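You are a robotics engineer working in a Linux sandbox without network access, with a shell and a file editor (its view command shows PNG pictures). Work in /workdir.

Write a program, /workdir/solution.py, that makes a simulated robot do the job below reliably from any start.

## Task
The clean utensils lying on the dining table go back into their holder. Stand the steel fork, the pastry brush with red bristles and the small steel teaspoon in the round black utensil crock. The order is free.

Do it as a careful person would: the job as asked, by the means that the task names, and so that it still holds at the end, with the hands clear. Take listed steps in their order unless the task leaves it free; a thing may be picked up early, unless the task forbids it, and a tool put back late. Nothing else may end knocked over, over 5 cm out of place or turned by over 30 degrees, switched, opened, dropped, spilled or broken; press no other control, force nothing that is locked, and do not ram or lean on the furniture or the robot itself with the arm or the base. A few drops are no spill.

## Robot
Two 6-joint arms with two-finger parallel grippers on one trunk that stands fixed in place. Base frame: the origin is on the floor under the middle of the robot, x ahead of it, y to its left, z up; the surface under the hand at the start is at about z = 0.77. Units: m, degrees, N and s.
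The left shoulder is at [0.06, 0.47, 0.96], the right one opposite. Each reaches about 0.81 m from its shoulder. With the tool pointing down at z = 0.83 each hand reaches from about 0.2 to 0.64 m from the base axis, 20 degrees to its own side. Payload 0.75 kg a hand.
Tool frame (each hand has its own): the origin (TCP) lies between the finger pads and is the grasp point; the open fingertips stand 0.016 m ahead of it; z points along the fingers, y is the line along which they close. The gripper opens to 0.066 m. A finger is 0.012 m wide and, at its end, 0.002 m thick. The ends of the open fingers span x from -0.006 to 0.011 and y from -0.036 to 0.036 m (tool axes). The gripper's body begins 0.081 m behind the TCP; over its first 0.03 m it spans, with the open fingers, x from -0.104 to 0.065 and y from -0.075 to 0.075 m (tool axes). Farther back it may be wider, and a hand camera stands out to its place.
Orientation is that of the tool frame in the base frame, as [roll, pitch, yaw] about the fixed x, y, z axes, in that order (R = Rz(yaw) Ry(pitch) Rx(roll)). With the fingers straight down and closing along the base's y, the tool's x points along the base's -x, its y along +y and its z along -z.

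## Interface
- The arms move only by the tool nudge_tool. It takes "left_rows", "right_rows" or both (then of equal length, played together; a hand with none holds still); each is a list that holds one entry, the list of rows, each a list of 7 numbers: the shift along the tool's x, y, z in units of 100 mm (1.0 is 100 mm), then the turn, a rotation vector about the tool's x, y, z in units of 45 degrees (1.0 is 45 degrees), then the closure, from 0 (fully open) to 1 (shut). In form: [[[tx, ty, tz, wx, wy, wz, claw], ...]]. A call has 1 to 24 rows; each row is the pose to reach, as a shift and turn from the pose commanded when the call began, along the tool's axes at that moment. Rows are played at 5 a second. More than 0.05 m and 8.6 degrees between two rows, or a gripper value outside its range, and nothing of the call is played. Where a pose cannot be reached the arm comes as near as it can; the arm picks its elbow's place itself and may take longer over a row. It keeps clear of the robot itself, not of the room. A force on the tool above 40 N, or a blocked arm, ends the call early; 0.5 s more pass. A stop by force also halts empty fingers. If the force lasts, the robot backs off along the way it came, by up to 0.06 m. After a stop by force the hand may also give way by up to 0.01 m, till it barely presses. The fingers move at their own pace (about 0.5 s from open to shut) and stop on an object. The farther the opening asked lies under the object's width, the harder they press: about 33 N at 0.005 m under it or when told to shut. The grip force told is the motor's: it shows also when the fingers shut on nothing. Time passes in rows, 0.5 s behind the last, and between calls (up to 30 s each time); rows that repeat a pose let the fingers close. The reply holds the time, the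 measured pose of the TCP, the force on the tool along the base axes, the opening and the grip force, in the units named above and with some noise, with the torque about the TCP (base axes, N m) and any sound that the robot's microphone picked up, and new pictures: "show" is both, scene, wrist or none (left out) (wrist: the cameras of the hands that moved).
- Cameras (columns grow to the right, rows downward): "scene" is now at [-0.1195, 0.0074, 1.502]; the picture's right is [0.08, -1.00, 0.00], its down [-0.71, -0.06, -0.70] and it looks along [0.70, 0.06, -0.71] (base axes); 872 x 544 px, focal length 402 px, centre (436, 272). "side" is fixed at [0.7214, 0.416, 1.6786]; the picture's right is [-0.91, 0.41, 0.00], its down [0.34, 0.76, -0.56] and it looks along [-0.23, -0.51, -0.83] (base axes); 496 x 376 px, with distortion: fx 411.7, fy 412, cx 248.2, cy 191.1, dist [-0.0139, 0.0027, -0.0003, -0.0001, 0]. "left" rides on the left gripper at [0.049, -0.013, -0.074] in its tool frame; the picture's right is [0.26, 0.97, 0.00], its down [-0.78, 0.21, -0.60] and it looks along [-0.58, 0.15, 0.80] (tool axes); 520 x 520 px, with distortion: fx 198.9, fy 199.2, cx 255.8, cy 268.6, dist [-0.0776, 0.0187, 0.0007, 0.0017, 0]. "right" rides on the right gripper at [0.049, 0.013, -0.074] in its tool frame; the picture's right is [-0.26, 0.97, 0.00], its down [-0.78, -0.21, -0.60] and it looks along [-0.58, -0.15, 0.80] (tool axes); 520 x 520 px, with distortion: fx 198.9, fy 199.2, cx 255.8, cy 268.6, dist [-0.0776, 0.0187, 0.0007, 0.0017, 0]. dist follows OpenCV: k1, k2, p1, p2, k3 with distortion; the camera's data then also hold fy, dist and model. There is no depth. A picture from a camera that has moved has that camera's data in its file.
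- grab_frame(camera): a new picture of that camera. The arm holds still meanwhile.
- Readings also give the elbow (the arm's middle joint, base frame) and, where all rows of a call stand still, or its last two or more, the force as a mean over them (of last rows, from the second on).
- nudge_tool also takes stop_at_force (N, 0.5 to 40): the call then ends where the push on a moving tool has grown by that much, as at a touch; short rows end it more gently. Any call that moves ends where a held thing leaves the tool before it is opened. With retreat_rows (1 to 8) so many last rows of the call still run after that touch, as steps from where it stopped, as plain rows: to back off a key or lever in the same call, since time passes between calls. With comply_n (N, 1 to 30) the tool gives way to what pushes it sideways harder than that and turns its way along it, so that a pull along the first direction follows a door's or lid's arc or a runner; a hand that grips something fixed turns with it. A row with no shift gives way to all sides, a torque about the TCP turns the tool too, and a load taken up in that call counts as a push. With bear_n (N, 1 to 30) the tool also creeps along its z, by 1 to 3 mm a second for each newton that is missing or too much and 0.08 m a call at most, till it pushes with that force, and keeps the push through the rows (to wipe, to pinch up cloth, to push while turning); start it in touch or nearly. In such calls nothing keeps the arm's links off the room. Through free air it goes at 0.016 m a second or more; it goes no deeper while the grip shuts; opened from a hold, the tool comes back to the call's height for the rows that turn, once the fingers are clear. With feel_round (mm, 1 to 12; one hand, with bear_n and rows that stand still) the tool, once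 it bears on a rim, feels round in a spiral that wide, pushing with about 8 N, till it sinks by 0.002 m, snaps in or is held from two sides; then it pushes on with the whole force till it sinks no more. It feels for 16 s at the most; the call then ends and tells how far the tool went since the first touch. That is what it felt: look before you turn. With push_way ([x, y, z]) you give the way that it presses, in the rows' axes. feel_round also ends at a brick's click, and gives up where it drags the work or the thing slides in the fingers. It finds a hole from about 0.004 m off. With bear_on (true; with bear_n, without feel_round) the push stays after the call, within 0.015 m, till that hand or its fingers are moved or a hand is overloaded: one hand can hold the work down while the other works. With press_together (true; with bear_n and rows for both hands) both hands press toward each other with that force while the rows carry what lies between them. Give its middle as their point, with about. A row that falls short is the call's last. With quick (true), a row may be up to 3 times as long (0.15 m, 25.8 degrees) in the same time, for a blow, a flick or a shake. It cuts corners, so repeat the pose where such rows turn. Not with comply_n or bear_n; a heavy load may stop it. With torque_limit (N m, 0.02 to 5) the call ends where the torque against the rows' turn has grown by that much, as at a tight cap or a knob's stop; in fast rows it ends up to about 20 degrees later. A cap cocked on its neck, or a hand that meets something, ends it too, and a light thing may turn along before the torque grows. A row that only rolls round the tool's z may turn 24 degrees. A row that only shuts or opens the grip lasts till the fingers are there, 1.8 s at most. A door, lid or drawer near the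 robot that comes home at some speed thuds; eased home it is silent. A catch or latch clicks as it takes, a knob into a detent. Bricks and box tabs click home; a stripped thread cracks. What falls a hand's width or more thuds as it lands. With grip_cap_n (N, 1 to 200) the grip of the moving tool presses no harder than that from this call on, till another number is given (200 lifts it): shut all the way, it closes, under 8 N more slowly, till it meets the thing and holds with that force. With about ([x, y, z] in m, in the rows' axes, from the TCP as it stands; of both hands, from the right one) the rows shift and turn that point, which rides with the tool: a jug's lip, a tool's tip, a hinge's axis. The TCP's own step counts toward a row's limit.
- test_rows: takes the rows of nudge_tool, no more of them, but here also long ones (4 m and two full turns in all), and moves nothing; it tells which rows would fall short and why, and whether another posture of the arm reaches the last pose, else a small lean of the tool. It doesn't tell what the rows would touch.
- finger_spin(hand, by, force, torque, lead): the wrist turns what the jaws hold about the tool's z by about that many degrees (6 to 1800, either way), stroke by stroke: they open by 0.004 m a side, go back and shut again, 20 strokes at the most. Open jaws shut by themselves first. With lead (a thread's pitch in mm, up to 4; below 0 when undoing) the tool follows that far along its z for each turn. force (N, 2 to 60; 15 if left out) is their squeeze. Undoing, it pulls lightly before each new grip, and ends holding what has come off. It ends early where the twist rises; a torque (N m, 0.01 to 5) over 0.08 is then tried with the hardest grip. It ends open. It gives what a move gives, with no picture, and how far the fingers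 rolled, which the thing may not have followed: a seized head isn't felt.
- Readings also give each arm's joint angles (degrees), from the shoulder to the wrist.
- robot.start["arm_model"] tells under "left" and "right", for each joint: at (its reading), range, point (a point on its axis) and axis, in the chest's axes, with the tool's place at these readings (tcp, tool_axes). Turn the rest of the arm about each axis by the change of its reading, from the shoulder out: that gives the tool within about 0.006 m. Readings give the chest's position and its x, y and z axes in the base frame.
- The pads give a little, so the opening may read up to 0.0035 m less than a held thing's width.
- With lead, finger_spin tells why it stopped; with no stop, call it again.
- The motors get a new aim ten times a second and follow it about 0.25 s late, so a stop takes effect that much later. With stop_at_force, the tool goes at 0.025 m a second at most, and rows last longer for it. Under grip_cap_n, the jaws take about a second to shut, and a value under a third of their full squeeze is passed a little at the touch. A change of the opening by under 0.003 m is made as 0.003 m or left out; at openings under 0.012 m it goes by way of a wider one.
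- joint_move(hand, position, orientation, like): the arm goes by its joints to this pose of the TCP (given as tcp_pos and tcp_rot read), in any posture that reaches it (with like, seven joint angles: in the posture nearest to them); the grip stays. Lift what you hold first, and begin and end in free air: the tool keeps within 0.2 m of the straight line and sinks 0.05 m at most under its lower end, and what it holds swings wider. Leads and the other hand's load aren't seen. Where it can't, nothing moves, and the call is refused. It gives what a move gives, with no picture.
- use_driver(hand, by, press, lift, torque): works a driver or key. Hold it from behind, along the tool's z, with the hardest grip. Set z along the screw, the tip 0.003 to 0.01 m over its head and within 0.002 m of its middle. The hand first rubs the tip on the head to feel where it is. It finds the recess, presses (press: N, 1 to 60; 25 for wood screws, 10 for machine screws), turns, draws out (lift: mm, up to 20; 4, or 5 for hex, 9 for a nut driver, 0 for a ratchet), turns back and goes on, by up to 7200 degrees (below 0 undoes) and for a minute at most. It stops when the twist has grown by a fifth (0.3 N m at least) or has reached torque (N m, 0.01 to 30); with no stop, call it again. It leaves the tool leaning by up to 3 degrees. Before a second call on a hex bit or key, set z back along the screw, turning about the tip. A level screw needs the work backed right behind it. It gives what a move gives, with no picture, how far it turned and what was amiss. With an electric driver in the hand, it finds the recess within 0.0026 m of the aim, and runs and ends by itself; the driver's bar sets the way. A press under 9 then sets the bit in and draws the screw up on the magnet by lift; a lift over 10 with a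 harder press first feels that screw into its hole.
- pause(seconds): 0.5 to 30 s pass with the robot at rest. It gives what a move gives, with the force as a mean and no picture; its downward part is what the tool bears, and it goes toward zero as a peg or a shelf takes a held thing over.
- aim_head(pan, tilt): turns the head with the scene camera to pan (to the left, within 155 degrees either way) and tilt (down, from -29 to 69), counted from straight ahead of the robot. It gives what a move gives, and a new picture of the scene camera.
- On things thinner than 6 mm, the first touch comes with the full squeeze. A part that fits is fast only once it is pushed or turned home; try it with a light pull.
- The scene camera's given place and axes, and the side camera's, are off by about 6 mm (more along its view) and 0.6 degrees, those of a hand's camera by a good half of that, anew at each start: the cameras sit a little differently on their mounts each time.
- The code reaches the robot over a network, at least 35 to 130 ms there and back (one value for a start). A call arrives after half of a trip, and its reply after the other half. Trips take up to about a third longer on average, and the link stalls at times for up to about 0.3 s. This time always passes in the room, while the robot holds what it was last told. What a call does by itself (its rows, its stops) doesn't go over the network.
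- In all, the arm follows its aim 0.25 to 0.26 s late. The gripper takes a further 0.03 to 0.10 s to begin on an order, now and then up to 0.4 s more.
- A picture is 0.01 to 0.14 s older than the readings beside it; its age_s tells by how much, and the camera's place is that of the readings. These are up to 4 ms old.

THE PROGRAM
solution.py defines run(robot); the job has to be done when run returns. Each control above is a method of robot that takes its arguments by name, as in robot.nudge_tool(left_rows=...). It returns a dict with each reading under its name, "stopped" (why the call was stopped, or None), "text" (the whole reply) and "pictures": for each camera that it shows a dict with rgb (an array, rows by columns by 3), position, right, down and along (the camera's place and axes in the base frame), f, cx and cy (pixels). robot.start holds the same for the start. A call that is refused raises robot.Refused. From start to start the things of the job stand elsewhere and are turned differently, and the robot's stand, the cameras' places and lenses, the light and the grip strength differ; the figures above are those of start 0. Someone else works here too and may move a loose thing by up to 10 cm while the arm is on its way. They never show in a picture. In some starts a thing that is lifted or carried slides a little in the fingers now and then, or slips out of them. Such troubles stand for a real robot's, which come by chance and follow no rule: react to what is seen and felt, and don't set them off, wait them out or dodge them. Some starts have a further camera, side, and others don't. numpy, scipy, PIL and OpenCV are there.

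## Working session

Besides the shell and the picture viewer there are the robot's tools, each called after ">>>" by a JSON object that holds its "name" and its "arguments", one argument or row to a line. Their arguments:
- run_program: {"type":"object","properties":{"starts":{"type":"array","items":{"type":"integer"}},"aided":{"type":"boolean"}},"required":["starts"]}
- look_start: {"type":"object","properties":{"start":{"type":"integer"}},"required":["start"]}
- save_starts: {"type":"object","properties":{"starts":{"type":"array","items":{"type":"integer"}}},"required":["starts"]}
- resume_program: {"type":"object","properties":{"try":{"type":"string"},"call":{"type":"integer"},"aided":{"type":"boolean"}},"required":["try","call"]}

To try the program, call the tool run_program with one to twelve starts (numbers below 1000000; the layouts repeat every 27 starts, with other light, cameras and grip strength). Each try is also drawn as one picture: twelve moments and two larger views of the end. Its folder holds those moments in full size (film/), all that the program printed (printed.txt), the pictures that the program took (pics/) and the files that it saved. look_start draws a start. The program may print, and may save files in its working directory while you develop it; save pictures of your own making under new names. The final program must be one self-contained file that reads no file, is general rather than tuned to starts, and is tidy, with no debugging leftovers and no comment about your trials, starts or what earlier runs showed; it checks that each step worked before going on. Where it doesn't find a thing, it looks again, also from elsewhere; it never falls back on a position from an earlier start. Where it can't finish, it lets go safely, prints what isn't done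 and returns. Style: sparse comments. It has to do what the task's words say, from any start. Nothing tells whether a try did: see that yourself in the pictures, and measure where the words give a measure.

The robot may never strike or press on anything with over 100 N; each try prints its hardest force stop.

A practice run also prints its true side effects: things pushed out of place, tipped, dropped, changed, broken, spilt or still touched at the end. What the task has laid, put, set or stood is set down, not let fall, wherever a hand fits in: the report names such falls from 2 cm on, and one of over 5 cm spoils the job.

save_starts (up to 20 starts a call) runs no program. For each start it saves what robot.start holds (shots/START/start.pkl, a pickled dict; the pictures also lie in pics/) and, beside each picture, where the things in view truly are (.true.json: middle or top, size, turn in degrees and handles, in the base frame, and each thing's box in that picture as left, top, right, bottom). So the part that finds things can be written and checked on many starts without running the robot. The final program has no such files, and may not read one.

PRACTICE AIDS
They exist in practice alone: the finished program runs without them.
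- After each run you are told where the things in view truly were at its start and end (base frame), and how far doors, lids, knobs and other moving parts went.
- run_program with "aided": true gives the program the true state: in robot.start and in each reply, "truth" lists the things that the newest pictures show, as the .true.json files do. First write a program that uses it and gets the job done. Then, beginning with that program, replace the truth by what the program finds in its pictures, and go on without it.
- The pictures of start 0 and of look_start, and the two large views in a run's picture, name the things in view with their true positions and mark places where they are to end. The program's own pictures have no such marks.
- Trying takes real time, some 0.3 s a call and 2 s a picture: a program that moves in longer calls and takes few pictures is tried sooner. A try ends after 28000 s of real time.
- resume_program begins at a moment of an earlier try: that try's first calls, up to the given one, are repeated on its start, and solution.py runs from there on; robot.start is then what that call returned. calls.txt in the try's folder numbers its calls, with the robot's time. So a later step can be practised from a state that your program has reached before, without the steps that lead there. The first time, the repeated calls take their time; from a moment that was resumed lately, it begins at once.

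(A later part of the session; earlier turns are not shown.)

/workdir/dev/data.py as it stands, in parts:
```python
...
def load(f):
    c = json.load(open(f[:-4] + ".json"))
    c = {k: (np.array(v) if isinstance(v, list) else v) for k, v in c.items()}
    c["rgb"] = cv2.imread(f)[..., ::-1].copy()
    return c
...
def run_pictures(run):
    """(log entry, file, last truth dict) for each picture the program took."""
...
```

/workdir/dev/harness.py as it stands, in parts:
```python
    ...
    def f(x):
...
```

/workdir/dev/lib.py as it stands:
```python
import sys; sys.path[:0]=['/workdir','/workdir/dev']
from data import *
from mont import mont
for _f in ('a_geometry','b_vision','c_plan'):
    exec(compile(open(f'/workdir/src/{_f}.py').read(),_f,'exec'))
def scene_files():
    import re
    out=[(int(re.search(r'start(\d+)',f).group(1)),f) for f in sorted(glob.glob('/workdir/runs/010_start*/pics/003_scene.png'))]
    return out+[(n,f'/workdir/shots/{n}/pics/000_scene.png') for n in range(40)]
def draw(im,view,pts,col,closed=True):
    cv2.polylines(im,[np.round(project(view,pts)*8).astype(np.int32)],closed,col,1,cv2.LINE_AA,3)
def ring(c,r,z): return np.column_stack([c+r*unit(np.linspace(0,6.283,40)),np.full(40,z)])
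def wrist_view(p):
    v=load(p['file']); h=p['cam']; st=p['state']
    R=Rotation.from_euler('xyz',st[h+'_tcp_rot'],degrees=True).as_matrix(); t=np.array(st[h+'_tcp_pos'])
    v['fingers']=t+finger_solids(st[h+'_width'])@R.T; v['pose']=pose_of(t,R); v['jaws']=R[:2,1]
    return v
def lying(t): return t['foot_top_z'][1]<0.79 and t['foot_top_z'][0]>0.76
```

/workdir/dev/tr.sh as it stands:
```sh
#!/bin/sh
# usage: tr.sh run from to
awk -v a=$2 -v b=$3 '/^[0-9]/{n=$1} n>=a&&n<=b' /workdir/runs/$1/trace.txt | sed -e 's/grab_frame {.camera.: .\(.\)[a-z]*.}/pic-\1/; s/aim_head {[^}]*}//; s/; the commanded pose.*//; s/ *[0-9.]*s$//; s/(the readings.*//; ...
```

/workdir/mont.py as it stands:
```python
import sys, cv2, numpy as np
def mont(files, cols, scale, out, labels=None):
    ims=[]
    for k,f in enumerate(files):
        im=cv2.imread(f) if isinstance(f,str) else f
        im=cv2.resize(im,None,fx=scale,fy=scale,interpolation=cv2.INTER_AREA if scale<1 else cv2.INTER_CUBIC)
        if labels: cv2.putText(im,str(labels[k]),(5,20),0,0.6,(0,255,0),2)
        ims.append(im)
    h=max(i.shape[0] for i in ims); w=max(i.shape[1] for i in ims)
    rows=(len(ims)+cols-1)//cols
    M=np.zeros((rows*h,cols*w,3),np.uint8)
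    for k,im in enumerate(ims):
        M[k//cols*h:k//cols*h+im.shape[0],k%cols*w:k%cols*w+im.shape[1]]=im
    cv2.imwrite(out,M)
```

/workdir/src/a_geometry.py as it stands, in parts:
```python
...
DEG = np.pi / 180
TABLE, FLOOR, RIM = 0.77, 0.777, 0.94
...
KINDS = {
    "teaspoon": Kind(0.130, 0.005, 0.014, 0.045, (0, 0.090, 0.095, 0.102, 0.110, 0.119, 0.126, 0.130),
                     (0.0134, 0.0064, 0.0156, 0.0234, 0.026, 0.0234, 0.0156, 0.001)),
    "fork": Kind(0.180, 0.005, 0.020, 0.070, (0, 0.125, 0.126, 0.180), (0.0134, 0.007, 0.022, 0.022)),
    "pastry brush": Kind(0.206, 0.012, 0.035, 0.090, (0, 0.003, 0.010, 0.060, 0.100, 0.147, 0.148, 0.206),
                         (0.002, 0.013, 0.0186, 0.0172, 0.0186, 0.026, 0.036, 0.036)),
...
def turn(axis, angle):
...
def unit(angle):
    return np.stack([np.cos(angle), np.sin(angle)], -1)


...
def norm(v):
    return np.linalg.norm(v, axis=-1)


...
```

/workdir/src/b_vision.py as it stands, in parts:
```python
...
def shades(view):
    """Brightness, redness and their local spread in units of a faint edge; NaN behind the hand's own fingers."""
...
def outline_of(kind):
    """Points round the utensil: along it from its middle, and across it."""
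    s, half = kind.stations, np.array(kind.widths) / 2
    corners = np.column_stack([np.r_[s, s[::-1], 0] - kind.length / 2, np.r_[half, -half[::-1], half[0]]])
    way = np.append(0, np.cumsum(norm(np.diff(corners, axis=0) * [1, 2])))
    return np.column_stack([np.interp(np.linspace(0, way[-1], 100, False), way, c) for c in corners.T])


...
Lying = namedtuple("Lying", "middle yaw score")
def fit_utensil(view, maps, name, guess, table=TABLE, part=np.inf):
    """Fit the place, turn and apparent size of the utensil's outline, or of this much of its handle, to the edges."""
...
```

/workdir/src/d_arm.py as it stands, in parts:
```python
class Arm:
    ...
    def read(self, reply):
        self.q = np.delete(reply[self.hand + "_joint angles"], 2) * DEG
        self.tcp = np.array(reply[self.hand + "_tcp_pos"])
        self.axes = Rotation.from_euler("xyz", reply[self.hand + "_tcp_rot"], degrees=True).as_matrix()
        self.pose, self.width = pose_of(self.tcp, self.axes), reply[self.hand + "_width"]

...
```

View /workdir/tmp/m.png

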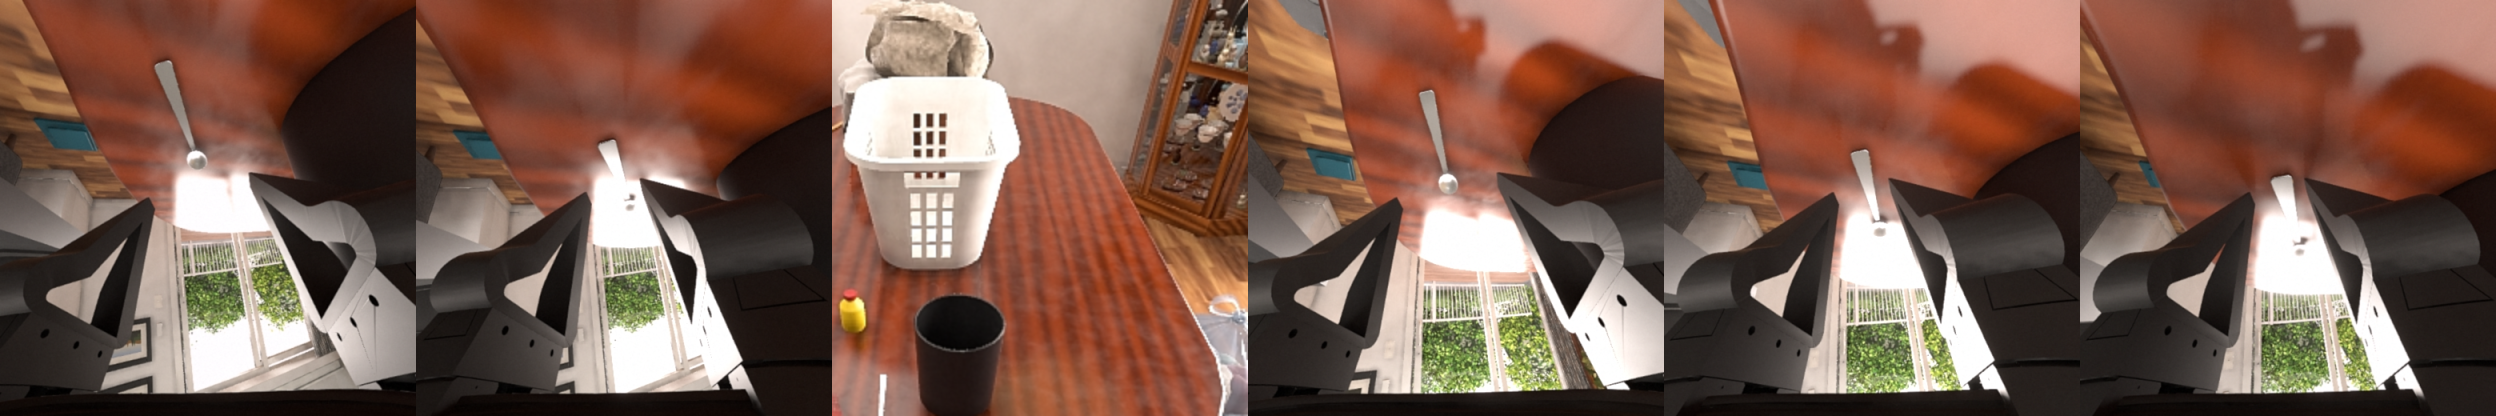

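```bash
cd /workdir; cat dev/data.py; cat > tmp/cl.py <<'E'
exec(open('/workdir/dev/lib.py').read())
cases=[]
for r in sorted(sum((glob.glob(a) for a in ('runs/029*','runs/03[0-3]*','runs/036*')),[])):
    try: L=pickle.load(open(r+'/log.pkl','rb'))
    except Exception as e: continue
    P={p['n']:p for p in run_pictures(r) if p['cam']!='scene'}
    known=None;name=None;t0=None;by_end=False;goalz=None
    for e in L:
        d=e.get('data',{})
        if 'plan' in d and d['plan'][0]:
            pl=d['plan'][0]; name=pl['grasp']['hold']['name'] if 'grasp' in pl else None; by_end='grasp' in pl and pl['taker'] is None
        T=e['reply'].get('truth') or []; T=T['things'] if isinstance(T,dict) else T; T={t['name']:t for t in T}
        if 'sight' in d and d['sight'][0]: known=d['sight'][0]; t0=T.get(name)
        if 'closely' in d and name and e['n'] in P and t0:
            t=T.get(name); moved=1 if t is None else norm(np.array(t['centre'][:2])-t0['centre'][:2])
            v=wrist_view(P[e['n']]); tab=TABLE
            if v['pose'][2]<0.795 and goalz: tab=TABLE+min(v['pose'][2]-goalz,0.005)
            cases.append(dict(run=r[5:],p=P[e['n']],name=name,known=known,by_end=by_end,moved=moved,table=tab,old=d['closely'][0]))
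            if d['closely'][0]['score']>0.33: known=d['closely'][0]
        if 'refit' in d: goalz=d['refit'][0]['pose'][2]
pickle.dump(cases,open('tmp/close.pkl','wb'))
print(len(cases),sum(c['moved']>0.01 for c in cases))
for c in cases:
    if c['moved']>0.01 or c['old']['score']<0.3: print(c['run'],c['p']['n'],c['name'][:2],c['by_end'],'moved %.3f'%c['moved'],'s%.2f'%c['old']['score'])
E
python3 tmp/cl.py
```

```text
import json, glob, pickle, cv2, numpy as np
def load(f):
    c = json.load(open(f[:-4] + ".json"))
    c = {k: (np.array(v) if isinstance(v, list) else v) for k, v in c.items()}
    c["rgb"] = cv2.imread(f)[..., ::-1].copy()
    return c
def layout(n):
    T = {}
    for f in glob.glob(f'/workdir/shots/{n % 27}/pics/*.true.json'):
        for t in json.load(open(f))['things']: T[t['name']] = t
    return T
def run_pictures(run):
    """(log entry, file, last truth dict) for each picture the program took."""
    import os
    L = pickle.load(open(run + '/log.pkl', 'rb'))
    files = sorted(f for f in glob.glob(run + '/pics/*.png') if not os.path.basename(f).startswith('000'))
    shots = [e for e in L if e['name'] in ('grab_frame', 'aim_head')]
    out = []
    if len(files) > len(shots): files = files[-len(shots):]
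    for e, f in zip(shots, files):
        cam = e['kw'].get('camera', 'scene')
        assert f.endswith(cam + '.png'), (f, cam)
        T = e['reply'].get('truth') or []
        T = T['things'] if isinstance(T, dict) else T
        prev = [x for x in L[:e['n']] if 'left_tcp_pos' in x['reply']]
        out.append(dict(e, file=f, cam=cam, truth={t['name']: t for t in T}, state=prev[-1]['reply'] if prev else None))
    return out
786 29
029_start243 7 te False moved 0.071 s0.13
029_start249 8 te False moved 0.069 s0.07
029_start251 24 te False moved 0.096 s0.10
029_start259 7 te False moved 0.085 s0.16
029_start261 7 te False moved 0.057 s0.10
029_start261 41 te True moved 0.000 s0.21
029_start261 48 te True moved 0.000 s0.13
030_start271 86 fo True moved 0.079 s0.56
030_start271 92 fo True moved 0.088 s0.45
030_start271 99 fo True moved 0.088 s0.39
030_start271 129 pa False moved 0.000 s0.29
030_start277 7 te False moved 0.064 s0.10
030_start283 7 te False moved 0.069 s0.18
030_start296 7 te False moved 0.088 s0.12
030_start296 124 pa True moved 0.000 s0.26
031_start297 7 te False moved 0.071 s0.15
031_start299 7 te False moved 0.058 s0.12
031_start306 35 te True moved 0.071 s0.16
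031_start309 7 te False moved 0.067 s0.11
031_start317 31 te True moved 0.053 s0.19
032_start326 25 te False moved 0.081 s0.13
032_start332 30 te True moved 0.053 s0.13
032_start332 170 pa True moved 0.000 s0.19
032_start340 30 te True moved 0.000 s0.30
032_start342 37 te True moved 0.000 s0.14
032_start348 29 te True moved 0.000 s0.29
032_start348 35 te True moved 0.000 s0.19
032_start348 44 te True moved 0.000 s0.30
032_start348 50 te True moved 0.000 s0.19
032_start348 85 te True moved 0.000 s0.24
032_start348 102 te True moved 0.000 s0.24
032_start348 188 fo True moved 0.000 s0.24
032_start348 194 fo True moved 0.000 s0.22
033_start359 31 te True moved 0.054 s0.16
033_start378 7 te False moved 0.098 s0.13
033_start380 29 te True moved 0.092 s0.16
033_start386 7 te False moved 0.079 s0.14
033_start459 7 te False moved 0.089 s0.12
036_start553 29 te True moved 0.061 s0.14
036_start554 7 te False moved 0.085 s0.10
036_start555 51 te True moved 0.054 s0.12
036_start556 35 te True moved 0.000 s0.29
036_start558 30 te True moved 0.000 s0.20
036_start558 45 te True moved 0.000 s0.19
036_start558 78 te True moved 0.000 s0.17
036_start558 173 te True moved 0.000 s0.20
036_start558 208 te True moved 0.000 s0.23
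036_start558 215 te True moved 0.000 s0.16
036_start558 251 te True moved 0.000 s0.16
036_start558 260 te True moved 0.000 s0.24
036_start558 267 te True moved 0.000 s0.13
036_start563 58 fo True moved 0.061 s0.39
036_start563 64 fo True moved 0.087 s0.45
036_start563 71 fo True moved 0.087 s0.44
```

```bash
cd /workdir; dev/tr.sh 036_start563 52 76 | grep -v "touch_down" | cut -c1-200; dev/tr.sh 030_start271 80 104 | grep -v "touch_down" | cut -c1-200; cat > tmp/cl2.py <<'E'
exec(open('/workdir/dev/lib.py').read())
cases=[c for c in pickle.load(open('tmp/close.pkl','rb')) if c['moved']<0.01 and c['old']['score']<0.3]
ims=[]
for c in cases[:24]:
    v=wrist_view(c['p']); im=v['rgb'][...,::-1].copy(); k=c['known']; kind=KINDS[c['name']]
    o=k['middle']+outline_of(kind)@turn(2,-k['yaw'])[:2,:2]
    cv2.putText(im,'%s %d %.2f'%(c['run'][-3:],c['p']['n'],c['old']['score']),(130,120),0,0.6,(0,255,0),2)
    ims.append(im[100:380,120:400])
while len(ims)%6: ims.append(ims[0]*0)
cv2.imwrite('tmp/m.png',np.vstack([np.hstack(ims[i:i+6]) for i in range(0,len(ims),6)]))
E
python3 tmp/cl2.py
```

```text
52 clear_hands>rest_at>hop r t116 r0 [0.2702 -0.4504 1.1209] h-0 t0.4 l0.1 F5 w0.0218 g0
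53 survey te [0.786, -0.272, 0.837] y167 z[0.774, 0.9]; fo [0.546, -0.197, 0.772] y99 z[0.77, 0.775]
# survey [ 0.7435 -0.29 ] {fo(0.542 -0.199 y98 s0.55) pa(0.494 -0.041 y177 s0.66)} 0.6392
# plan 1.6524 r c1.7 [0.5519 -0.2657 0.7735 h98 t15] fo in20.0 b75 op35 sl12 None None
54 advance>stand>pick>sight>travel r t123 r13 [0.3876 -0.3629 0.9918] h56 t8.4 l0.1 F12 w0.0661 g0
55 advance>stand>pick>sight>travel r t126 r13 [0.5508 -0.2667 0.8623] h99 t14.9 l0.1 F21 w0.0661 g0 miss [-1.1 -1.1 -1.2] 
56 advance>stand>pick>sight>look pic-r te [0.786, -0.272, 0.837] y167 z[0.774, 0.9]; fo [0.546, -0.197, 0.772] y99 z[0.77, 0.775]
# sight (0.554 -0.196 y95 s0.54)
# refit r c1.7 [0.5606 -0.2633 0.7735 h98 t15] fo in20.0 b75 op36 sl12
57 advance>stand>pick>move r t129 r7 [0.5613 -0.2637 0.8048] h98 t14.7 l-0.2 F6 w0.0361 g0 miss [ 0.7 -0.4 1.3] 
58 advance>stand>pick>look_closely>look pic-r te [0.786, -0.272, 0.837] y167 z[0.774, 0.9]; fo [0.563, -0.256, 0.772] y98 z[0.77, 0.775]
# closely (0.566 -0.251 y94 s0.39)
# refit r c1.7 [0.5705 -0.3184 0.7735 h97 t15] fo in20.0 b75 op36 sl12
59 advance>stand>pick>settle>move r t132 r8 [0.5701 -0.3165 0.7915] h98 t15.0 l-0.0 F7 w0.0361 g0 miss [-0.3 1.9 -0. ] 
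64 advance>stand>pick>look_closely>look pic-r te [0.786, -0.272, 0.837] y167 z[0.774, 0.9]; fo [0.57, -0.281, 0.772] y98 z[0.77, 0.775]
# closely (0.575 -0.282 y93 s0.45)
# touch 0.0313 0.0072 0.0018
65 advance>stand>pick>move r t139 r7 [0.5692 -0.3189 0.7936] h97 t15.2 l-0.0 F9 w0.0361 g0 miss [-0.9 0.1 0.3] 
66 advance>stand>pick>settle>move r t141 r7 [0.5774 -0.3483 0.7919] h97 t15.2 l-0.1 F20 w0.0361 g0 miss [-1.9 1.5 0.4] 
71 advance>stand>pick>look_closely>look pic-r te [0.786, -0.272, 0.837] y167 z[0.774, 0.9]; fo [0.57, -0.281, 0.772] y98 z[0.77, 0.775]
# closely (0.578 -0.282 y94 s0.44)
# touch 0.0004 0.0001 0.0017
72 advance>stand>pick>grip r t147 r3 [0.5821 -0.3491 0.7752] h97 t15.2 l-0.4 F7 w0.0109 g28
73 advance>stand>pick>move r t150 r8 [0.5835 -0.3497 0.8164] h97 t15.4 l-0.3 F9 w0.0000 g22 stopped in row 8 (right hand): the held thing left the tool
74 clear_hands>grip r t151 r3 [0.5833 -0.3502 0.8161] h97 t15.2 l-0.3 F6 w0.0300 g0
75 clear_hands>move r t153 r7 [0.5866 -0.3511 0.8797] h97 t15.7 l-1.8 F8 w0.0300 g0 miss [ 3.3 -0.8 13.6] 
76 clear_hands>travel r t158 r22 [0.2679 -0.4518 1.1245] h-0 t0.5 l0.2 F9 w0.0300 g0 miss [-2.1 -1.8 4.5] 

80 clear_hands>travel r t170 r15 [0.2689 -0.4480 1.1194] h-0 t0.4 l0.0 F6 w0.0370 g0 miss [-1.1 2. -0.6] 
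81 clear_hands>rest_at>hop r t170 r0 [0.2687 -0.4497 1.1191] h0 t-0.2 l-0.1 F6 w0.0370 g0
82 survey te [0.735, -0.264, 0.839] y-118 z[0.774, 0.904]; fo [0.49, -0.127, 0.772] y-46 z[0.77, 0.775]
# survey [ 0.708 -0.2655] {fo(0.495 -0.134 y-46 s0.57) pa(0.626 0.051 y-180 s0.59)} 0.6866
# plan 1.1212 r c1.1 [0.4478 -0.0861 0.7739 h-46 t20] fo in20.0 b70 op35 sl12 None None
83 advance>stand>pick>sight>travel r t180 r19 [0.4464 -0.0872 0.8623] h-46 t19.8 l0.1 F28 w0.0661 g0 miss [-1.3 -1.1 -1.6] 
84 advance>stand>pick>sight>look pic-r te [0.735, -0.264, 0.839] y-118 z[0.774, 0.904]; fo [0.49, -0.127, 0.772] y-46 z[0.77, 0.775]
# sight (0.492 -0.134 y-46 s0.63)
# refit r c1.1 [0.4460 -0.0857 0.7739 h-46 t20] fo in20.0 b70 op35 sl12
85 advance>stand>pick>move r t184 r7 [0.4459 -0.0852 0.8042] h-46 t20.0 l-0.1 F5 w0.0350 g0 miss [-0.1 0.5 0.3] 
86 advance>stand>pick>look_closely>look pic-r te [0.735, -0.264, 0.839] y-118 z[0.774, 0.904]; fo [0.438, -0.068, 0.773] y-46 z[0.77, 0.775]
# closely (0.457 -0.091 y-46 s0.56)
# refit r c1.3 [0.4103 -0.0423 0.7739 h-46 t20] fo in20.0 b70 op35 sl12
87 advance>stand>pick>settle>move r t187 r9 [0.4112 -0.0436 0.7927] h-46 t20.0 l0.0 F30 w0.0350 g0 miss [ 0.9 -1.3 0.8] 
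92 advance>stand>pick>look_closely>look pic-r te [0.735, -0.264, 0.839] y-118 z[0.774, 0.904]; fo [0.432, -0.061, 0.772] y-46 z[0.77, 0.775]
# closely (0.437 -0.066 y-46 s0.45)
# touch 0.0314 -0.0023 0.0013
93 advance>stand>pick>move r t194 r8 [0.4104 -0.0417 0.7941] h-46 t20.4 l0.2 F8 w0.0350 g0 miss [-0.3 0.5 0.8] 
94 advance>stand>pick>settle>move r t196 r8 [0.3898 -0.0179 0.7942] h-46 t20.1 l0.0 F32 w0.0350 g0 miss [-0.8 -0. 2.2] 
99 advance>stand>pick>look_closely>look pic-r te [0.735, -0.264, 0.839] y-118 z[0.774, 0.904]; fo [0.432, -0.061, 0.772] y-46 z[0.77, 0.775]
# closely (0.436 -0.065 y-46 s0.39)
# touch 0.0006 -0.0016 0.0010
100 advance>stand>pick>grip r t203 r3 [0.3872 -0.0194 0.7748] h-46 t20.5 l-0.7 F21 w0.0109 g24
101 advance>stand>pick>move r t205 r8 [0.3865 -0.0192 0.8137] h-46 t20.5 l-0.7 F10 w0.0109 g24 miss [-0.7 0.3 -1.1] 
# release c0.9 [0.7229 -0.2225 0.9407 h-138 t-56] foot[-12. 19.] head[31. 57.] fo in20.6 b69
102 advance>stand>travel r t211 r22 [0.5539 -0.1604 1.0342] h-98 t-22.9 l0.4 F39 w0.0109 g24
103 advance>stand>travel r t216 r22 [0.7060 -0.2540 1.1257] h-138 t-55.8 l0.1 F5 w0.0109 g25 miss [ 0.2 -2.7 -4.6] 
104 advance>stand>crock_moved pic-s te [0.735, -0.264, 0.839] y-118 z[0.774, 0.904]; fo [0.695, -0.264, 1.063] y-139 z[0.974, 1.151]
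# crock [ 0.708 -0.265] 0.6371
```

View /workdir/tmp/m.png

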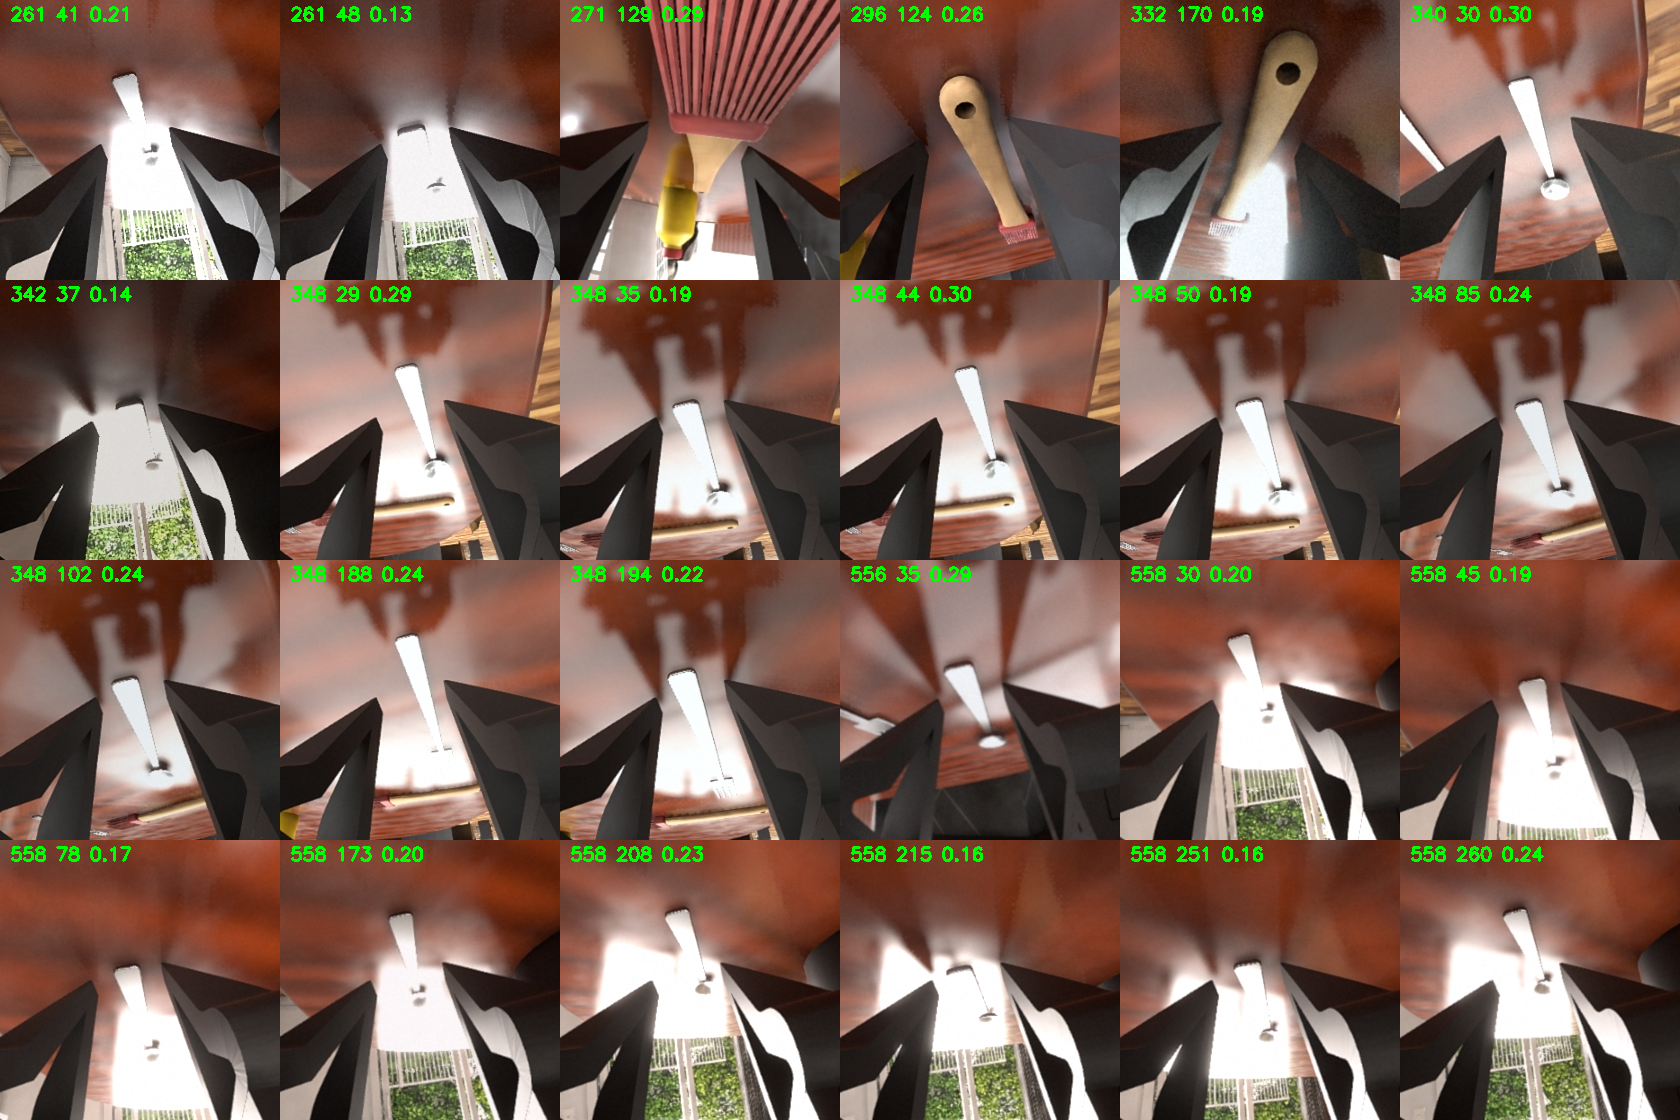

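```bash
cd /workdir; cat > tmp/cl3.py <<'E'
exec(open('/workdir/dev/lib.py').read())
cases=[c for c in pickle.load(open('tmp/close.pkl','rb')) if c['old']['score']<0.33]
ims=[]
for c in cases:
    v=wrist_view(c['p']); im=v['rgb'][...,::-1].copy(); k=Lying(**c['known']); name=c['name']; kind=KINDS[name]
    maps=shades(v)
    def best(thing, shifts, part):
        guesses = thing.middle + np.array(shifts) @ turn(2, -thing.yaw)[:2, :2]
        return max([fit_utensil(v, maps, name, [*xy, thing.yaw], c['table'], part) for xy in guesses], key=lambda fit: fit.score)
    whole=best(k,[(0, 0), (0, 0.005), (0, -0.005), (0.012, 0), (-0.012, 0)], np.inf)
    end=best(whole, [(s, 0) for s in np.arange(-0.025, 0.011, 0.005)], 0.04)
    tip=lambda f:f.middle-kind.length/2*unit(f.yaw)
    B=turn(2,k.yaw)[:2,:2]
    print(c['run'],c['p']['n'],name[:2],c['by_end'],'GONE' if c['moved']>0.01 else '    ','z%.3f'%v['pose'][2],'whole %.2f end %.2f'%(whole.score,end.score),np.round((tip(whole)-tip(k))@B*1e3),np.round((tip(end)-tip(k))@B*1e3),'dyaw %.0f %.0f'%((whole.yaw-k.yaw)/DEG,(end.yaw-k.yaw)/DEG))
E
python3 tmp/cl3.py
```

```text
029_start243 7 te False GONE z0.802 whole 0.13 end 0.11 [13.  2.] [-13.  -2.] dyaw -2 -2
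029_start249 8 te False GONE z0.804 whole 0.07 end 0.17 [-11.   7.] [-26.   5.] dyaw -1 0
029_start251 24 te False GONE z0.805 whole 0.10 end 0.20 [-0. -1.] [-18.   2.] dyaw -5 -7
029_start259 7 te False GONE z0.805 whole 0.16 end 0.49 [-22.  20.] [-69.  21.] dyaw -4 -0
029_start260 58 te True      z0.776 whole 0.31 end 0.47 [1. 2.] [1. 2.] dyaw -1 0
029_start261 7 te False GONE z0.806 whole 0.10 end 0.18 [-11.  -0.] [-31.   3.] dyaw -5 -8
029_start261 41 te True      z0.804 whole 0.21 end 0.54 [ 2. -1.] [ 2. -1.] dyaw -1 -1
029_start261 48 te True      z0.771 whole 0.13 end 0.18 [-17.  10.] [-10.  10.] dyaw 1 1
030_start271 129 pa False      z0.774 whole 0.29 end 0.24 [-17.  -7.] [13. -2.] dyaw 2 -0
030_start275 38 te True      z0.780 whole 0.32 end 0.42 [-6.  2.] [-6.  2.] dyaw 0 -1
030_start277 7 te False GONE z0.803 whole 0.10 end 0.15 [6. 1.] [-8. 21.] dyaw 3 -3
030_start283 7 te False GONE z0.803 whole 0.18 end 0.62 [-25.  16.] [-63.  15.] dyaw 0 -1
030_start283 47 te True      z0.780 whole 0.32 end 0.48 [-6.  5.] [-6.  5.] dyaw 0 -1
030_start289 116 pa True      z0.780 whole 0.32 end 0.46 [-3. -2.] [-2.  1.] dyaw 0 -2
030_start296 7 te False GONE z0.803 whole 0.12 end 0.17 [ 20. -15.] [ 36. -35.] dyaw -7 6
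030_start296 124 pa True      z0.778 whole 0.26 end 0.50 [8. 2.] [-3.  2.] dyaw 0 -1
031_start297 7 te False GONE z0.804 whole 0.15 end 0.19 [44. -0.] [43. -0.] dyaw -2 -1
031_start299 7 te False GONE z0.804 whole 0.12 end 0.15 [ 5. 13.] [-20.  27.] dyaw -10 -14
031_start303 86 fo True      z0.774 whole 0.31 end 0.33 [-1.  2.] [-1.  2.] dyaw 0 -1
031_start306 35 te True GONE z0.802 whole 0.16 end 0.52 [-17.   1.] [-43.  -0.] dyaw 1 0
031_start309 7 te False GONE z0.804 whole 0.11 end 0.11 [6. 7.] [-3. 11.] dyaw -2 -3
031_start313 42 te True      z0.782 whole 0.30 end 0.49 [-0. -2.] [-0. -2.] dyaw 1 1
031_start317 31 te True GONE z0.803 whole 0.19 end 0.54 [27. -6.] [54. -8.] dyaw -1 1
031_start317 174 pa True      z0.776 whole 0.32 end 0.46 [9. 3.] [-2.  1.] dyaw -1 -0
032_start326 25 te False GONE z0.802 whole 0.13 end 0.15 [ 21. -12.] [ 21. -12.] dyaw 6 8
032_start326 186 pa False      z0.782 whole 0.31 end 0.43 [5. 3.] [-27.   3.] dyaw -2 0
032_start332 30 te True GONE z0.804 whole 0.13 end 0.26 [12. 20.] [29. 20.] dyaw -4 -6
032_start332 165 pa True      z0.806 whole 0.33 end 0.60 [6. 1.] [-15.  -0.] dyaw -0 0
032_start332 170 pa True      z0.777 whole 0.19 end 0.48 [-1. -0.] [-17.  -0.] dyaw 0 1
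032_start340 30 te True      z0.804 whole 0.30 end 0.49 [-1. -1.] [-2. -1.] dyaw -0 -1
032_start340 35 te True      z0.778 whole 0.31 end 0.44 [-6. -1.] [-5. -1.] dyaw -1 -1
032_start342 37 te True      z0.772 whole 0.14 end 0.21 [3. 4.] [3. 5.] dyaw 3 3
032_start342 52 te True      z0.774 whole 0.31 end 0.57 [ 1. -1.] [ 1. -1.] dyaw 0 -0
032_start348 29 te True      z0.803 whole 0.29 end 0.46 [ 1. -0.] [ 1. -0.] dyaw -0 -0
032_start348 35 te True      z0.774 whole 0.19 end 0.37 [ 1. -1.] [ 1. -0.] dyaw -0 -0
032_start348 44 te True      z0.804 whole 0.30 end 0.47 [2. 0.] [1. 0.] dyaw 0 0
032_start348 50 te True      z0.775 whole 0.19 end 0.38 [ 1. -0.] [1. 0.] dyaw -1 -1
032_start348 79 te True      z0.803 whole 0.32 end 0.49 [1. 0.] [1. 0.] dyaw 1 1
032_start348 85 te True      z0.774 whole 0.24 end 0.43 [1. 1.] [1. 1.] dyaw 0 0
032_start348 96 te True      z0.803 whole 0.31 end 0.48 [1. 0.] [ 1. -0.] dyaw 0 1
032_start348 102 te True      z0.774 whole 0.24 end 0.43 [1. 1.] [1. 1.] dyaw 0 1
032_start348 188 fo True      z0.807 whole 0.24 end 0.48 [ 1. -1.] [ 1. -1.] dyaw 1 1
032_start348 194 fo True      z0.774 whole 0.22 end 0.42 [ 1. -0.] [ 1. -0.] dyaw -0 -0
033_start359 31 te True GONE z0.807 whole 0.16 end 0.24 [-5. 17.] [-36.  16.] dyaw 3 1
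033_start378 7 te False GONE z0.804 whole 0.13 end 0.16 [27.  1.] [35.  1.] dyaw -3 -3
033_start380 29 te True GONE z0.805 whole 0.16 end 0.24 [  1. -10.] [ 1. -9.] dyaw -1 -4
033_start386 7 te False GONE z0.803 whole 0.14 end 0.22 [ 8. -2.] [22. -1.] dyaw 8 12
033_start459 7 te False GONE z0.803 whole 0.12 end 0.18 [22.  2.] [53.  2.] dyaw -2 -4
036_start553 29 te True GONE z0.805 whole 0.14 end 0.15 [ -6. -15.] [-51. -28.] dyaw 4 15
036_start554 7 te False GONE z0.802 whole 0.10 end 0.15 [21. -7.] [ -5. -36.] dyaw 0 9
036_start555 51 te True GONE z0.804 whole 0.12 end 0.17 [-5. -7.] [-44.  13.] dyaw -2 -5
036_start556 30 te True      z0.806 whole 0.32 end 0.47 [-1. -2.] [-2. -1.] dyaw -0 -1
036_start556 35 te True      z0.782 whole 0.29 end 0.45 [4. 1.] [-8. -1.] dyaw -2 -1
036_start558 30 te True      z0.805 whole 0.20 end 0.51 [-0. -2.] [-0. -2.] dyaw -1 -1
036_start558 45 te True      z0.773 whole 0.19 end 0.49 [ 2. -1.] [ 2. -1.] dyaw -1 -1
036_start558 72 te True      z0.800 whole 0.32 end 0.61 [ 3. -2.] [ 3. -2.] dyaw 0 0
036_start558 78 te True      z0.773 whole 0.17 end 0.46 [ 4. -3.] [ 4. -3.] dyaw -1 1
036_start558 173 te True      z0.803 whole 0.20 end 0.50 [ 0. -1.] [ 0. -1.] dyaw -0 -0
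036_start558 208 te True      z0.804 whole 0.23 end 0.49 [-1. -2.] [-1. -2.] dyaw -0 -1
036_start558 215 te True      z0.771 whole 0.16 end 0.23 [-2. 10.] [-18.  11.] dyaw -1 -3
036_start558 251 te True      z0.773 whole 0.16 end 0.36 [-11.   8.] [ 2. -2.] dyaw 2 1
036_start558 260 te True      z0.805 whole 0.24 end 0.51 [-1. -2.] [-2. -2.] dyaw -1 -1
036_start558 267 te True      z0.771 whole 0.13 end 0.21 [-17.   7.] [-17.   7.] dyaw 1 1
```

```bash
cd /workdir; ls; wc -l src/*; cat src/e_job.py
```

```text
__pycache__
build.sh
clean.sh
dev
mont.py
old
pics
runs
shots
solution.py
src
start0
summ.py
tmp
  192 src/a_geometry.py
  295 src/b_vision.py
  349 src/c_plan.py
  134 src/d_arm.py
  279 src/e_job.py
 1249 total


class Job:
    def __init__(self, robot):
        self.robot, self.room, self.crock, self.surveyed, self.offsets = robot, None, None, {}, []
        self.arms = {hand: Arm(robot, hand) for hand in SIDE}
        self.todo, self.tries, self.sought = list(KINDS), dict.fromkeys(KINDS, 0), set()

    def travel(self, arm, goal, pace=1.0):
        hold = arm.load.hold if arm.load else None
        arm.follow(route(self.room, arm.hand, arm.pose, goal, max(arm.opening, arm.width), hold), pace)

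    def clear_hands(self):
        """Put back whatever is still held and take both hands out of the way."""
        for arm in self.arms.values():
            if arm.load and arm.width > 0.003:
                self.lay_down(arm, arm.load.pose)
            arm.load = None
            if arm.pose[2] < 0.84:
                arm.grip(max(arm.opening, 0.03))
                arm.move([arm.pose + 0.05 * UP], 0.5)
            rest = np.array([0.27, -0.45 * SIDE[arm.hand], 1.12, 0, 0, 0])
            if norm(arm.pose[:3] - rest[:3]) > 0.02:
                if self.room:
                    self.travel(arm, rest)
                arm.rest_at(rest)

    def survey(self):
        for pan, tilt in ((0, 47), (-20, 38), (20, 38)):
            view = self.robot.aim_head(pan=pan, tilt=tilt)["pictures"]["scene"]
            self.crock, score = find_crock(view, (0.62, 0), (0.28, 0.56))
            if score > CROCK_SHOWS:
                break
        else:
            raise Trouble("the crock is not to be seen")
        room = self.room = self.room or Room(find_table(view))
        bottle = find_bottle(view, room)
        room.crock, room.bottle = self.crock, room.bottle if bottle is None else bottle
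        room.lying = find_utensils(view, room, (0.55, room.middle), 0.5, self.todo)
        self.surveyed = dict(room.lying)
        self.todo = [name for name in KINDS if name in self.todo or name in room.lying]
        note("survey", room.crock, room.lying, score)

    def search(self, name):
        """Look for a utensil with the hands' cameras: on both sides of the crock, then over the open table."""
        room = self.room
        away = np.arctan2(room.crock[1], room.crock[0])
        spots = [room.crock + 0.08 * unit(away) + 0.16 * unit(away + side * np.pi / 2) for side in (1, -1)]
        for spot in spots + [np.array([0.55, room.middle + y]) for y in (0.2, -0.2)]:
            arm = self.arms["left" if spot[1] > 0.05 else "right"]
            heading = bearing(arm.hand, spot)
            arm.opening = FULL_OPENING
            self.travel(arm, within_reach(arm.hand, poses(spot - 0.03 * unit(heading), 1.1, heading, 20 * DEG)))
            found = find_utensils(arm.look(), room, spot, 0.25, self.todo)
            note("search", spot, found)
            self.clear_hands()
            if name in found:
                room.lying[name] = found[name]
                return
        self.sought.add(name)

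    def sight(self, arm, name, pose):
        """Come over the utensil and find it with the hand's camera."""
        room, expected = self.room, self.room.lying[name].middle
        arm.opening = FULL_OPENING
        self.travel(arm, pose + 0.09 * UP)
        seen = find_utensils(arm.look(), room, expected, 0.07, self.todo).get(name)
        note("sight", seen)
        if seen is None:
            room.misses.append(expected)
            raise Trouble("it is not where it was seen")
        room.shift(np.clip(seen.middle - expected, -0.02, 0.02))
        room.lying[name] = seen

    def look_closely(self, arm, name, by_end=False, table=TABLE):
        """Refine the utensil's place, if enough of it shows."""
        best = refine(arm.look(), name, self.room.lying[name], table, by_end)
        note("closely", best)
        if best.score < GONE:
            raise Trouble("it is no longer there")
        if best.score > SHOWS - 0.05:
            self.room.lying[name] = best

    def rake(self, name, step):
        arm = self.arms[step.hand]

        def goal():
            thing = self.room.lying[name]
            return table_poses(thing.middle + turn(2, thing.yaw)[:2, :2] @ step.spot, *step.pose[3:5])

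        self.sight(arm, name, step.pose)
        arm.move([goal() + 0.07 * UP, goal() + 0.03 * UP], 0.4)
        self.look_closely(arm, name)
        arm.grip(0)
        arm.settle(goal() + 0.018 * UP)
        arm.touch_down(goal())
        start = arm.pose - 0.005 * UP
        arm.move([start, start + [*step.stroke, 0, 0, 0, 0]], 0.2, False)
        arm.move([arm.pose + 0.08 * UP], 0.5, False)

    def refit(self, grasp, angles):
        """The grasp on the utensil as it is now seen that is most like this one."""
        def change(other):
            difference = other.pose - grasp.pose
            return np.abs(wrap(difference[3:])).sum() / (8 * DEG) + norm(difference[:2]) / 0.03

        options = grasps(self.room, grasp.hand, grasp.hold.name, self.room.lying[grasp.hold.name], angles)
        best = min(options, key=lambda option: option.cost + change(option), default=None)
        if best is None or change(best) > 6 or best.cost > grasp.cost + 6:
            raise Trouble("it cannot be taken as planned")
        note("refit", best)
        return best

    def pick(self, grasp, angles):
        """Take the utensil, aiming with the hand's camera."""
        arm, room, name = self.arms[grasp.hand], self.room, grasp.hold.name
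        kind, by_end = KINDS[name], angles is not CARRY_ANGLES
        self.sight(arm, name, grasp.pose)
        grasp = self.refit(grasp, angles)
        arm.opening = grasp.opening
        arm.move([grasp.pose + 0.07 * UP, grasp.pose + 0.03 * UP], 0.4)
        self.look_closely(arm, name, by_end)
        grasp = self.refit(grasp, angles)
        goal, inset, arm.opening = grasp.pose, grasp.hold.inset, grasp.opening
        for _ in range(3):
            arm.settle(goal + 0.018 * UP)
            arm.touch_down(goal)
            self.look_closely(arm, name, by_end, TABLE + min(arm.pose[2] - goal[2], 0.005))
            thing = room.lying[name]
            goal = table_poses(thing.middle + (inset - kind.length / 2) * unit(thing.yaw), goal[3], goal[4])
            ahead, aside = (arm.pose[:2] - goal[:2]) @ turn(2, thing.yaw)[:2, :2]
            note("touch", ahead, aside, arm.pose[2] - goal[2])
            astride = abs(aside) < max(0.6 * grasp.slack, 0.004)
            if astride and -max(0.004, 0.3 * inset) < ahead < max(0.007, 0.3 * inset):
                break
            arm.move([arm.pose + 0.018 * UP], 0.3, False)
        else:
            raise Trouble("the fingers do not come down beside it")
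        arm.grip(0)
        if not 0.003 < arm.width < max(kind.widths) + 0.008:
            room.misses.append(room.lying[name].middle)
            raise Trouble("the fingers missed it")
        arm.load = grasp._replace(hold=Hold(name, inset + ahead, np.sign(grasp.hold.angle) * np.pi / 2 - arm.pose[4]))
        if name in self.surveyed and norm(offset := thing.middle - self.surveyed[name].middle) < 0.03:
            self.offsets.append(offset)
        room.misses.clear()
        self.sought.clear()
        arm.move([arm.pose + 0.04 * UP], 0.4, False)
        arm.check_load()
        return arm

    def lay_down(self, arm, goal):
        self.travel(arm, goal + 0.04 * UP, 0.6)
        arm.check_load()
        arm.touch_down(goal)
        arm.let_go(0.026)
        arm.move([arm.pose + 0.07 * UP], 0.5)

    def relay(self, step):
        """Lay the utensil where it can be taken by the end of its handle."""
        arm = self.pick(step.grasp, CARRY_ANGLES)
        goal = staging(self.room, arm.load, step.taker, step.angles)[1]
        if goal is None:
            raise Trouble("there is no free place to lay it")
        self.lay_down(arm, goal)

    def crock_for_hand(self):
        """The crock's place, corrected by how the head's camera has misjudged the utensils picked so far."""
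        return self.crock + [-0.005, 0] + 0.7 * np.median(self.offsets or [[0, 0]], 0)

    def crock_moved(self):
        crock, score = find_crock(self.robot.grab_frame(camera="scene")["pictures"]["scene"], self.crock, (0.13, 0.13))
        note("crock", crock, score)
        moved = score > CROCK_SHOWS and norm(crock - self.crock) > 0.012
        if moved:
            self.crock = crock
            self.room.crock = self.crock_for_hand()
        return moved

    def way_in(self, arm, like=None):
        way = release(self.room, arm.hand, arm.load.hold, like)
        if way is None:
            raise Trouble("there is no way into the crock")
        note("release", way, arm.load.hold)
        return way

    def stand(self, step):
        arm, room = self.pick(step.grasp, step.angles), self.room
        room.crock = self.crock_for_hand()
        name, way, rise = arm.load.hold.name, self.way_in(arm), 0.0

        def level(share):
            return lowered(way, share) + rise * UP

        self.travel(arm, way.top, 0.7)
        if self.crock_moved():
            way = self.way_in(arm)
            self.travel(arm, way.top, 0.7)
        try:
            for shares in ([0.35, 0.6], [0.6, 0.8, 0.87]):
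                arm.move([level(share) for share in shares], 0.4)
                rim = find_rim(arm.look(), room.crock)
                note("rim", rim)
                if rim is not None:
                    ahead = np.sign(way.pose[4]) * unit(way.pose[3])
                    room.crock = (self.crock_for_hand() + rim[:2] - 0.007 * ahead) / 2
                    rise, way = np.clip(rim[2] - RIM, -0.006, 0.008), self.way_in(arm, way.pose)
                elif shares[-1] == 0.6 and self.crock_moved():
                    raise Trouble("the crock has been moved")
            arm.settle(level(0.87))
            if arm.pose[2] > level(0.87)[2] + 0.0075:
                raise Trouble("it catches on the crock")
            arm.move([level(1)], 0.15, False)
            arm.check_load()
            debug_look(arm)
            arm.let_go(0.011)
            self.todo.remove(name)
        finally:
            if not arm.load or arm.width < 0.003:
                room.standing[name] = way
            arm.move([level(0) if arm.load else arm.pose + 0.1 * UP], 0.4, False)

    def advance(self, name):
        """Take the next step with this utensil; False if there is none."""
        room = self.room
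        if name not in room.lying and name not in self.sought:
            self.search(name)
        if name not in room.lying:
            return False
        room.standing.pop(name, None)
        step = plan(room, name)
        note("plan", step and step._replace(**{"angles": None} if isinstance(step, Plan) else {}))
        if isinstance(step, Rake):
            self.tries[name] += 1
            room.failed.append(step.pose)
            self.rake(name, step)
        elif step:
            try:
                (self.relay if step.taker else self.stand)(step)
            except Trouble:
                room.failed.append(step.grasp.pose)
                raise
        return step is not None

    def step(self):
        """Go on with one of the utensils, putting off those that keep giving trouble."""
        for name in sorted(self.todo, key=lambda name: self.tries[name] // 4):
            try:
                if self.tries[name] < 12 and self.advance(name):
                    return True
            except (Trouble, self.robot.Refused) as trouble:
                print(f"{name}: {str(trouble).split(';')[0]}")
                self.tries[name] += 1
                return True
        return False

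    def report(self):
        for name in self.todo:
            if self.room and name in self.room.lying:
                print(f"Not done: the {name} still lies on the table.")
            elif self.room and name in self.room.standing:
                print(f"Not sure: the {name} slipped in the crock's mouth and is not on the table.")
            else:
                print(f"Not done: the {name} is not to be seen.")
        if not self.todo:
            print("The teaspoon, the fork and the pastry brush are in the crock.")


def run(robot):
    job = Job(robot)
    for steps_left in range(36, -3, -1):
        try:
            job.clear_hands()
            job.survey()
            if steps_left <= 0 or not job.step():
                break
        except (Trouble, robot.Refused) as trouble:
            print(str(trouble).split(";")[0])
    job.report()
```

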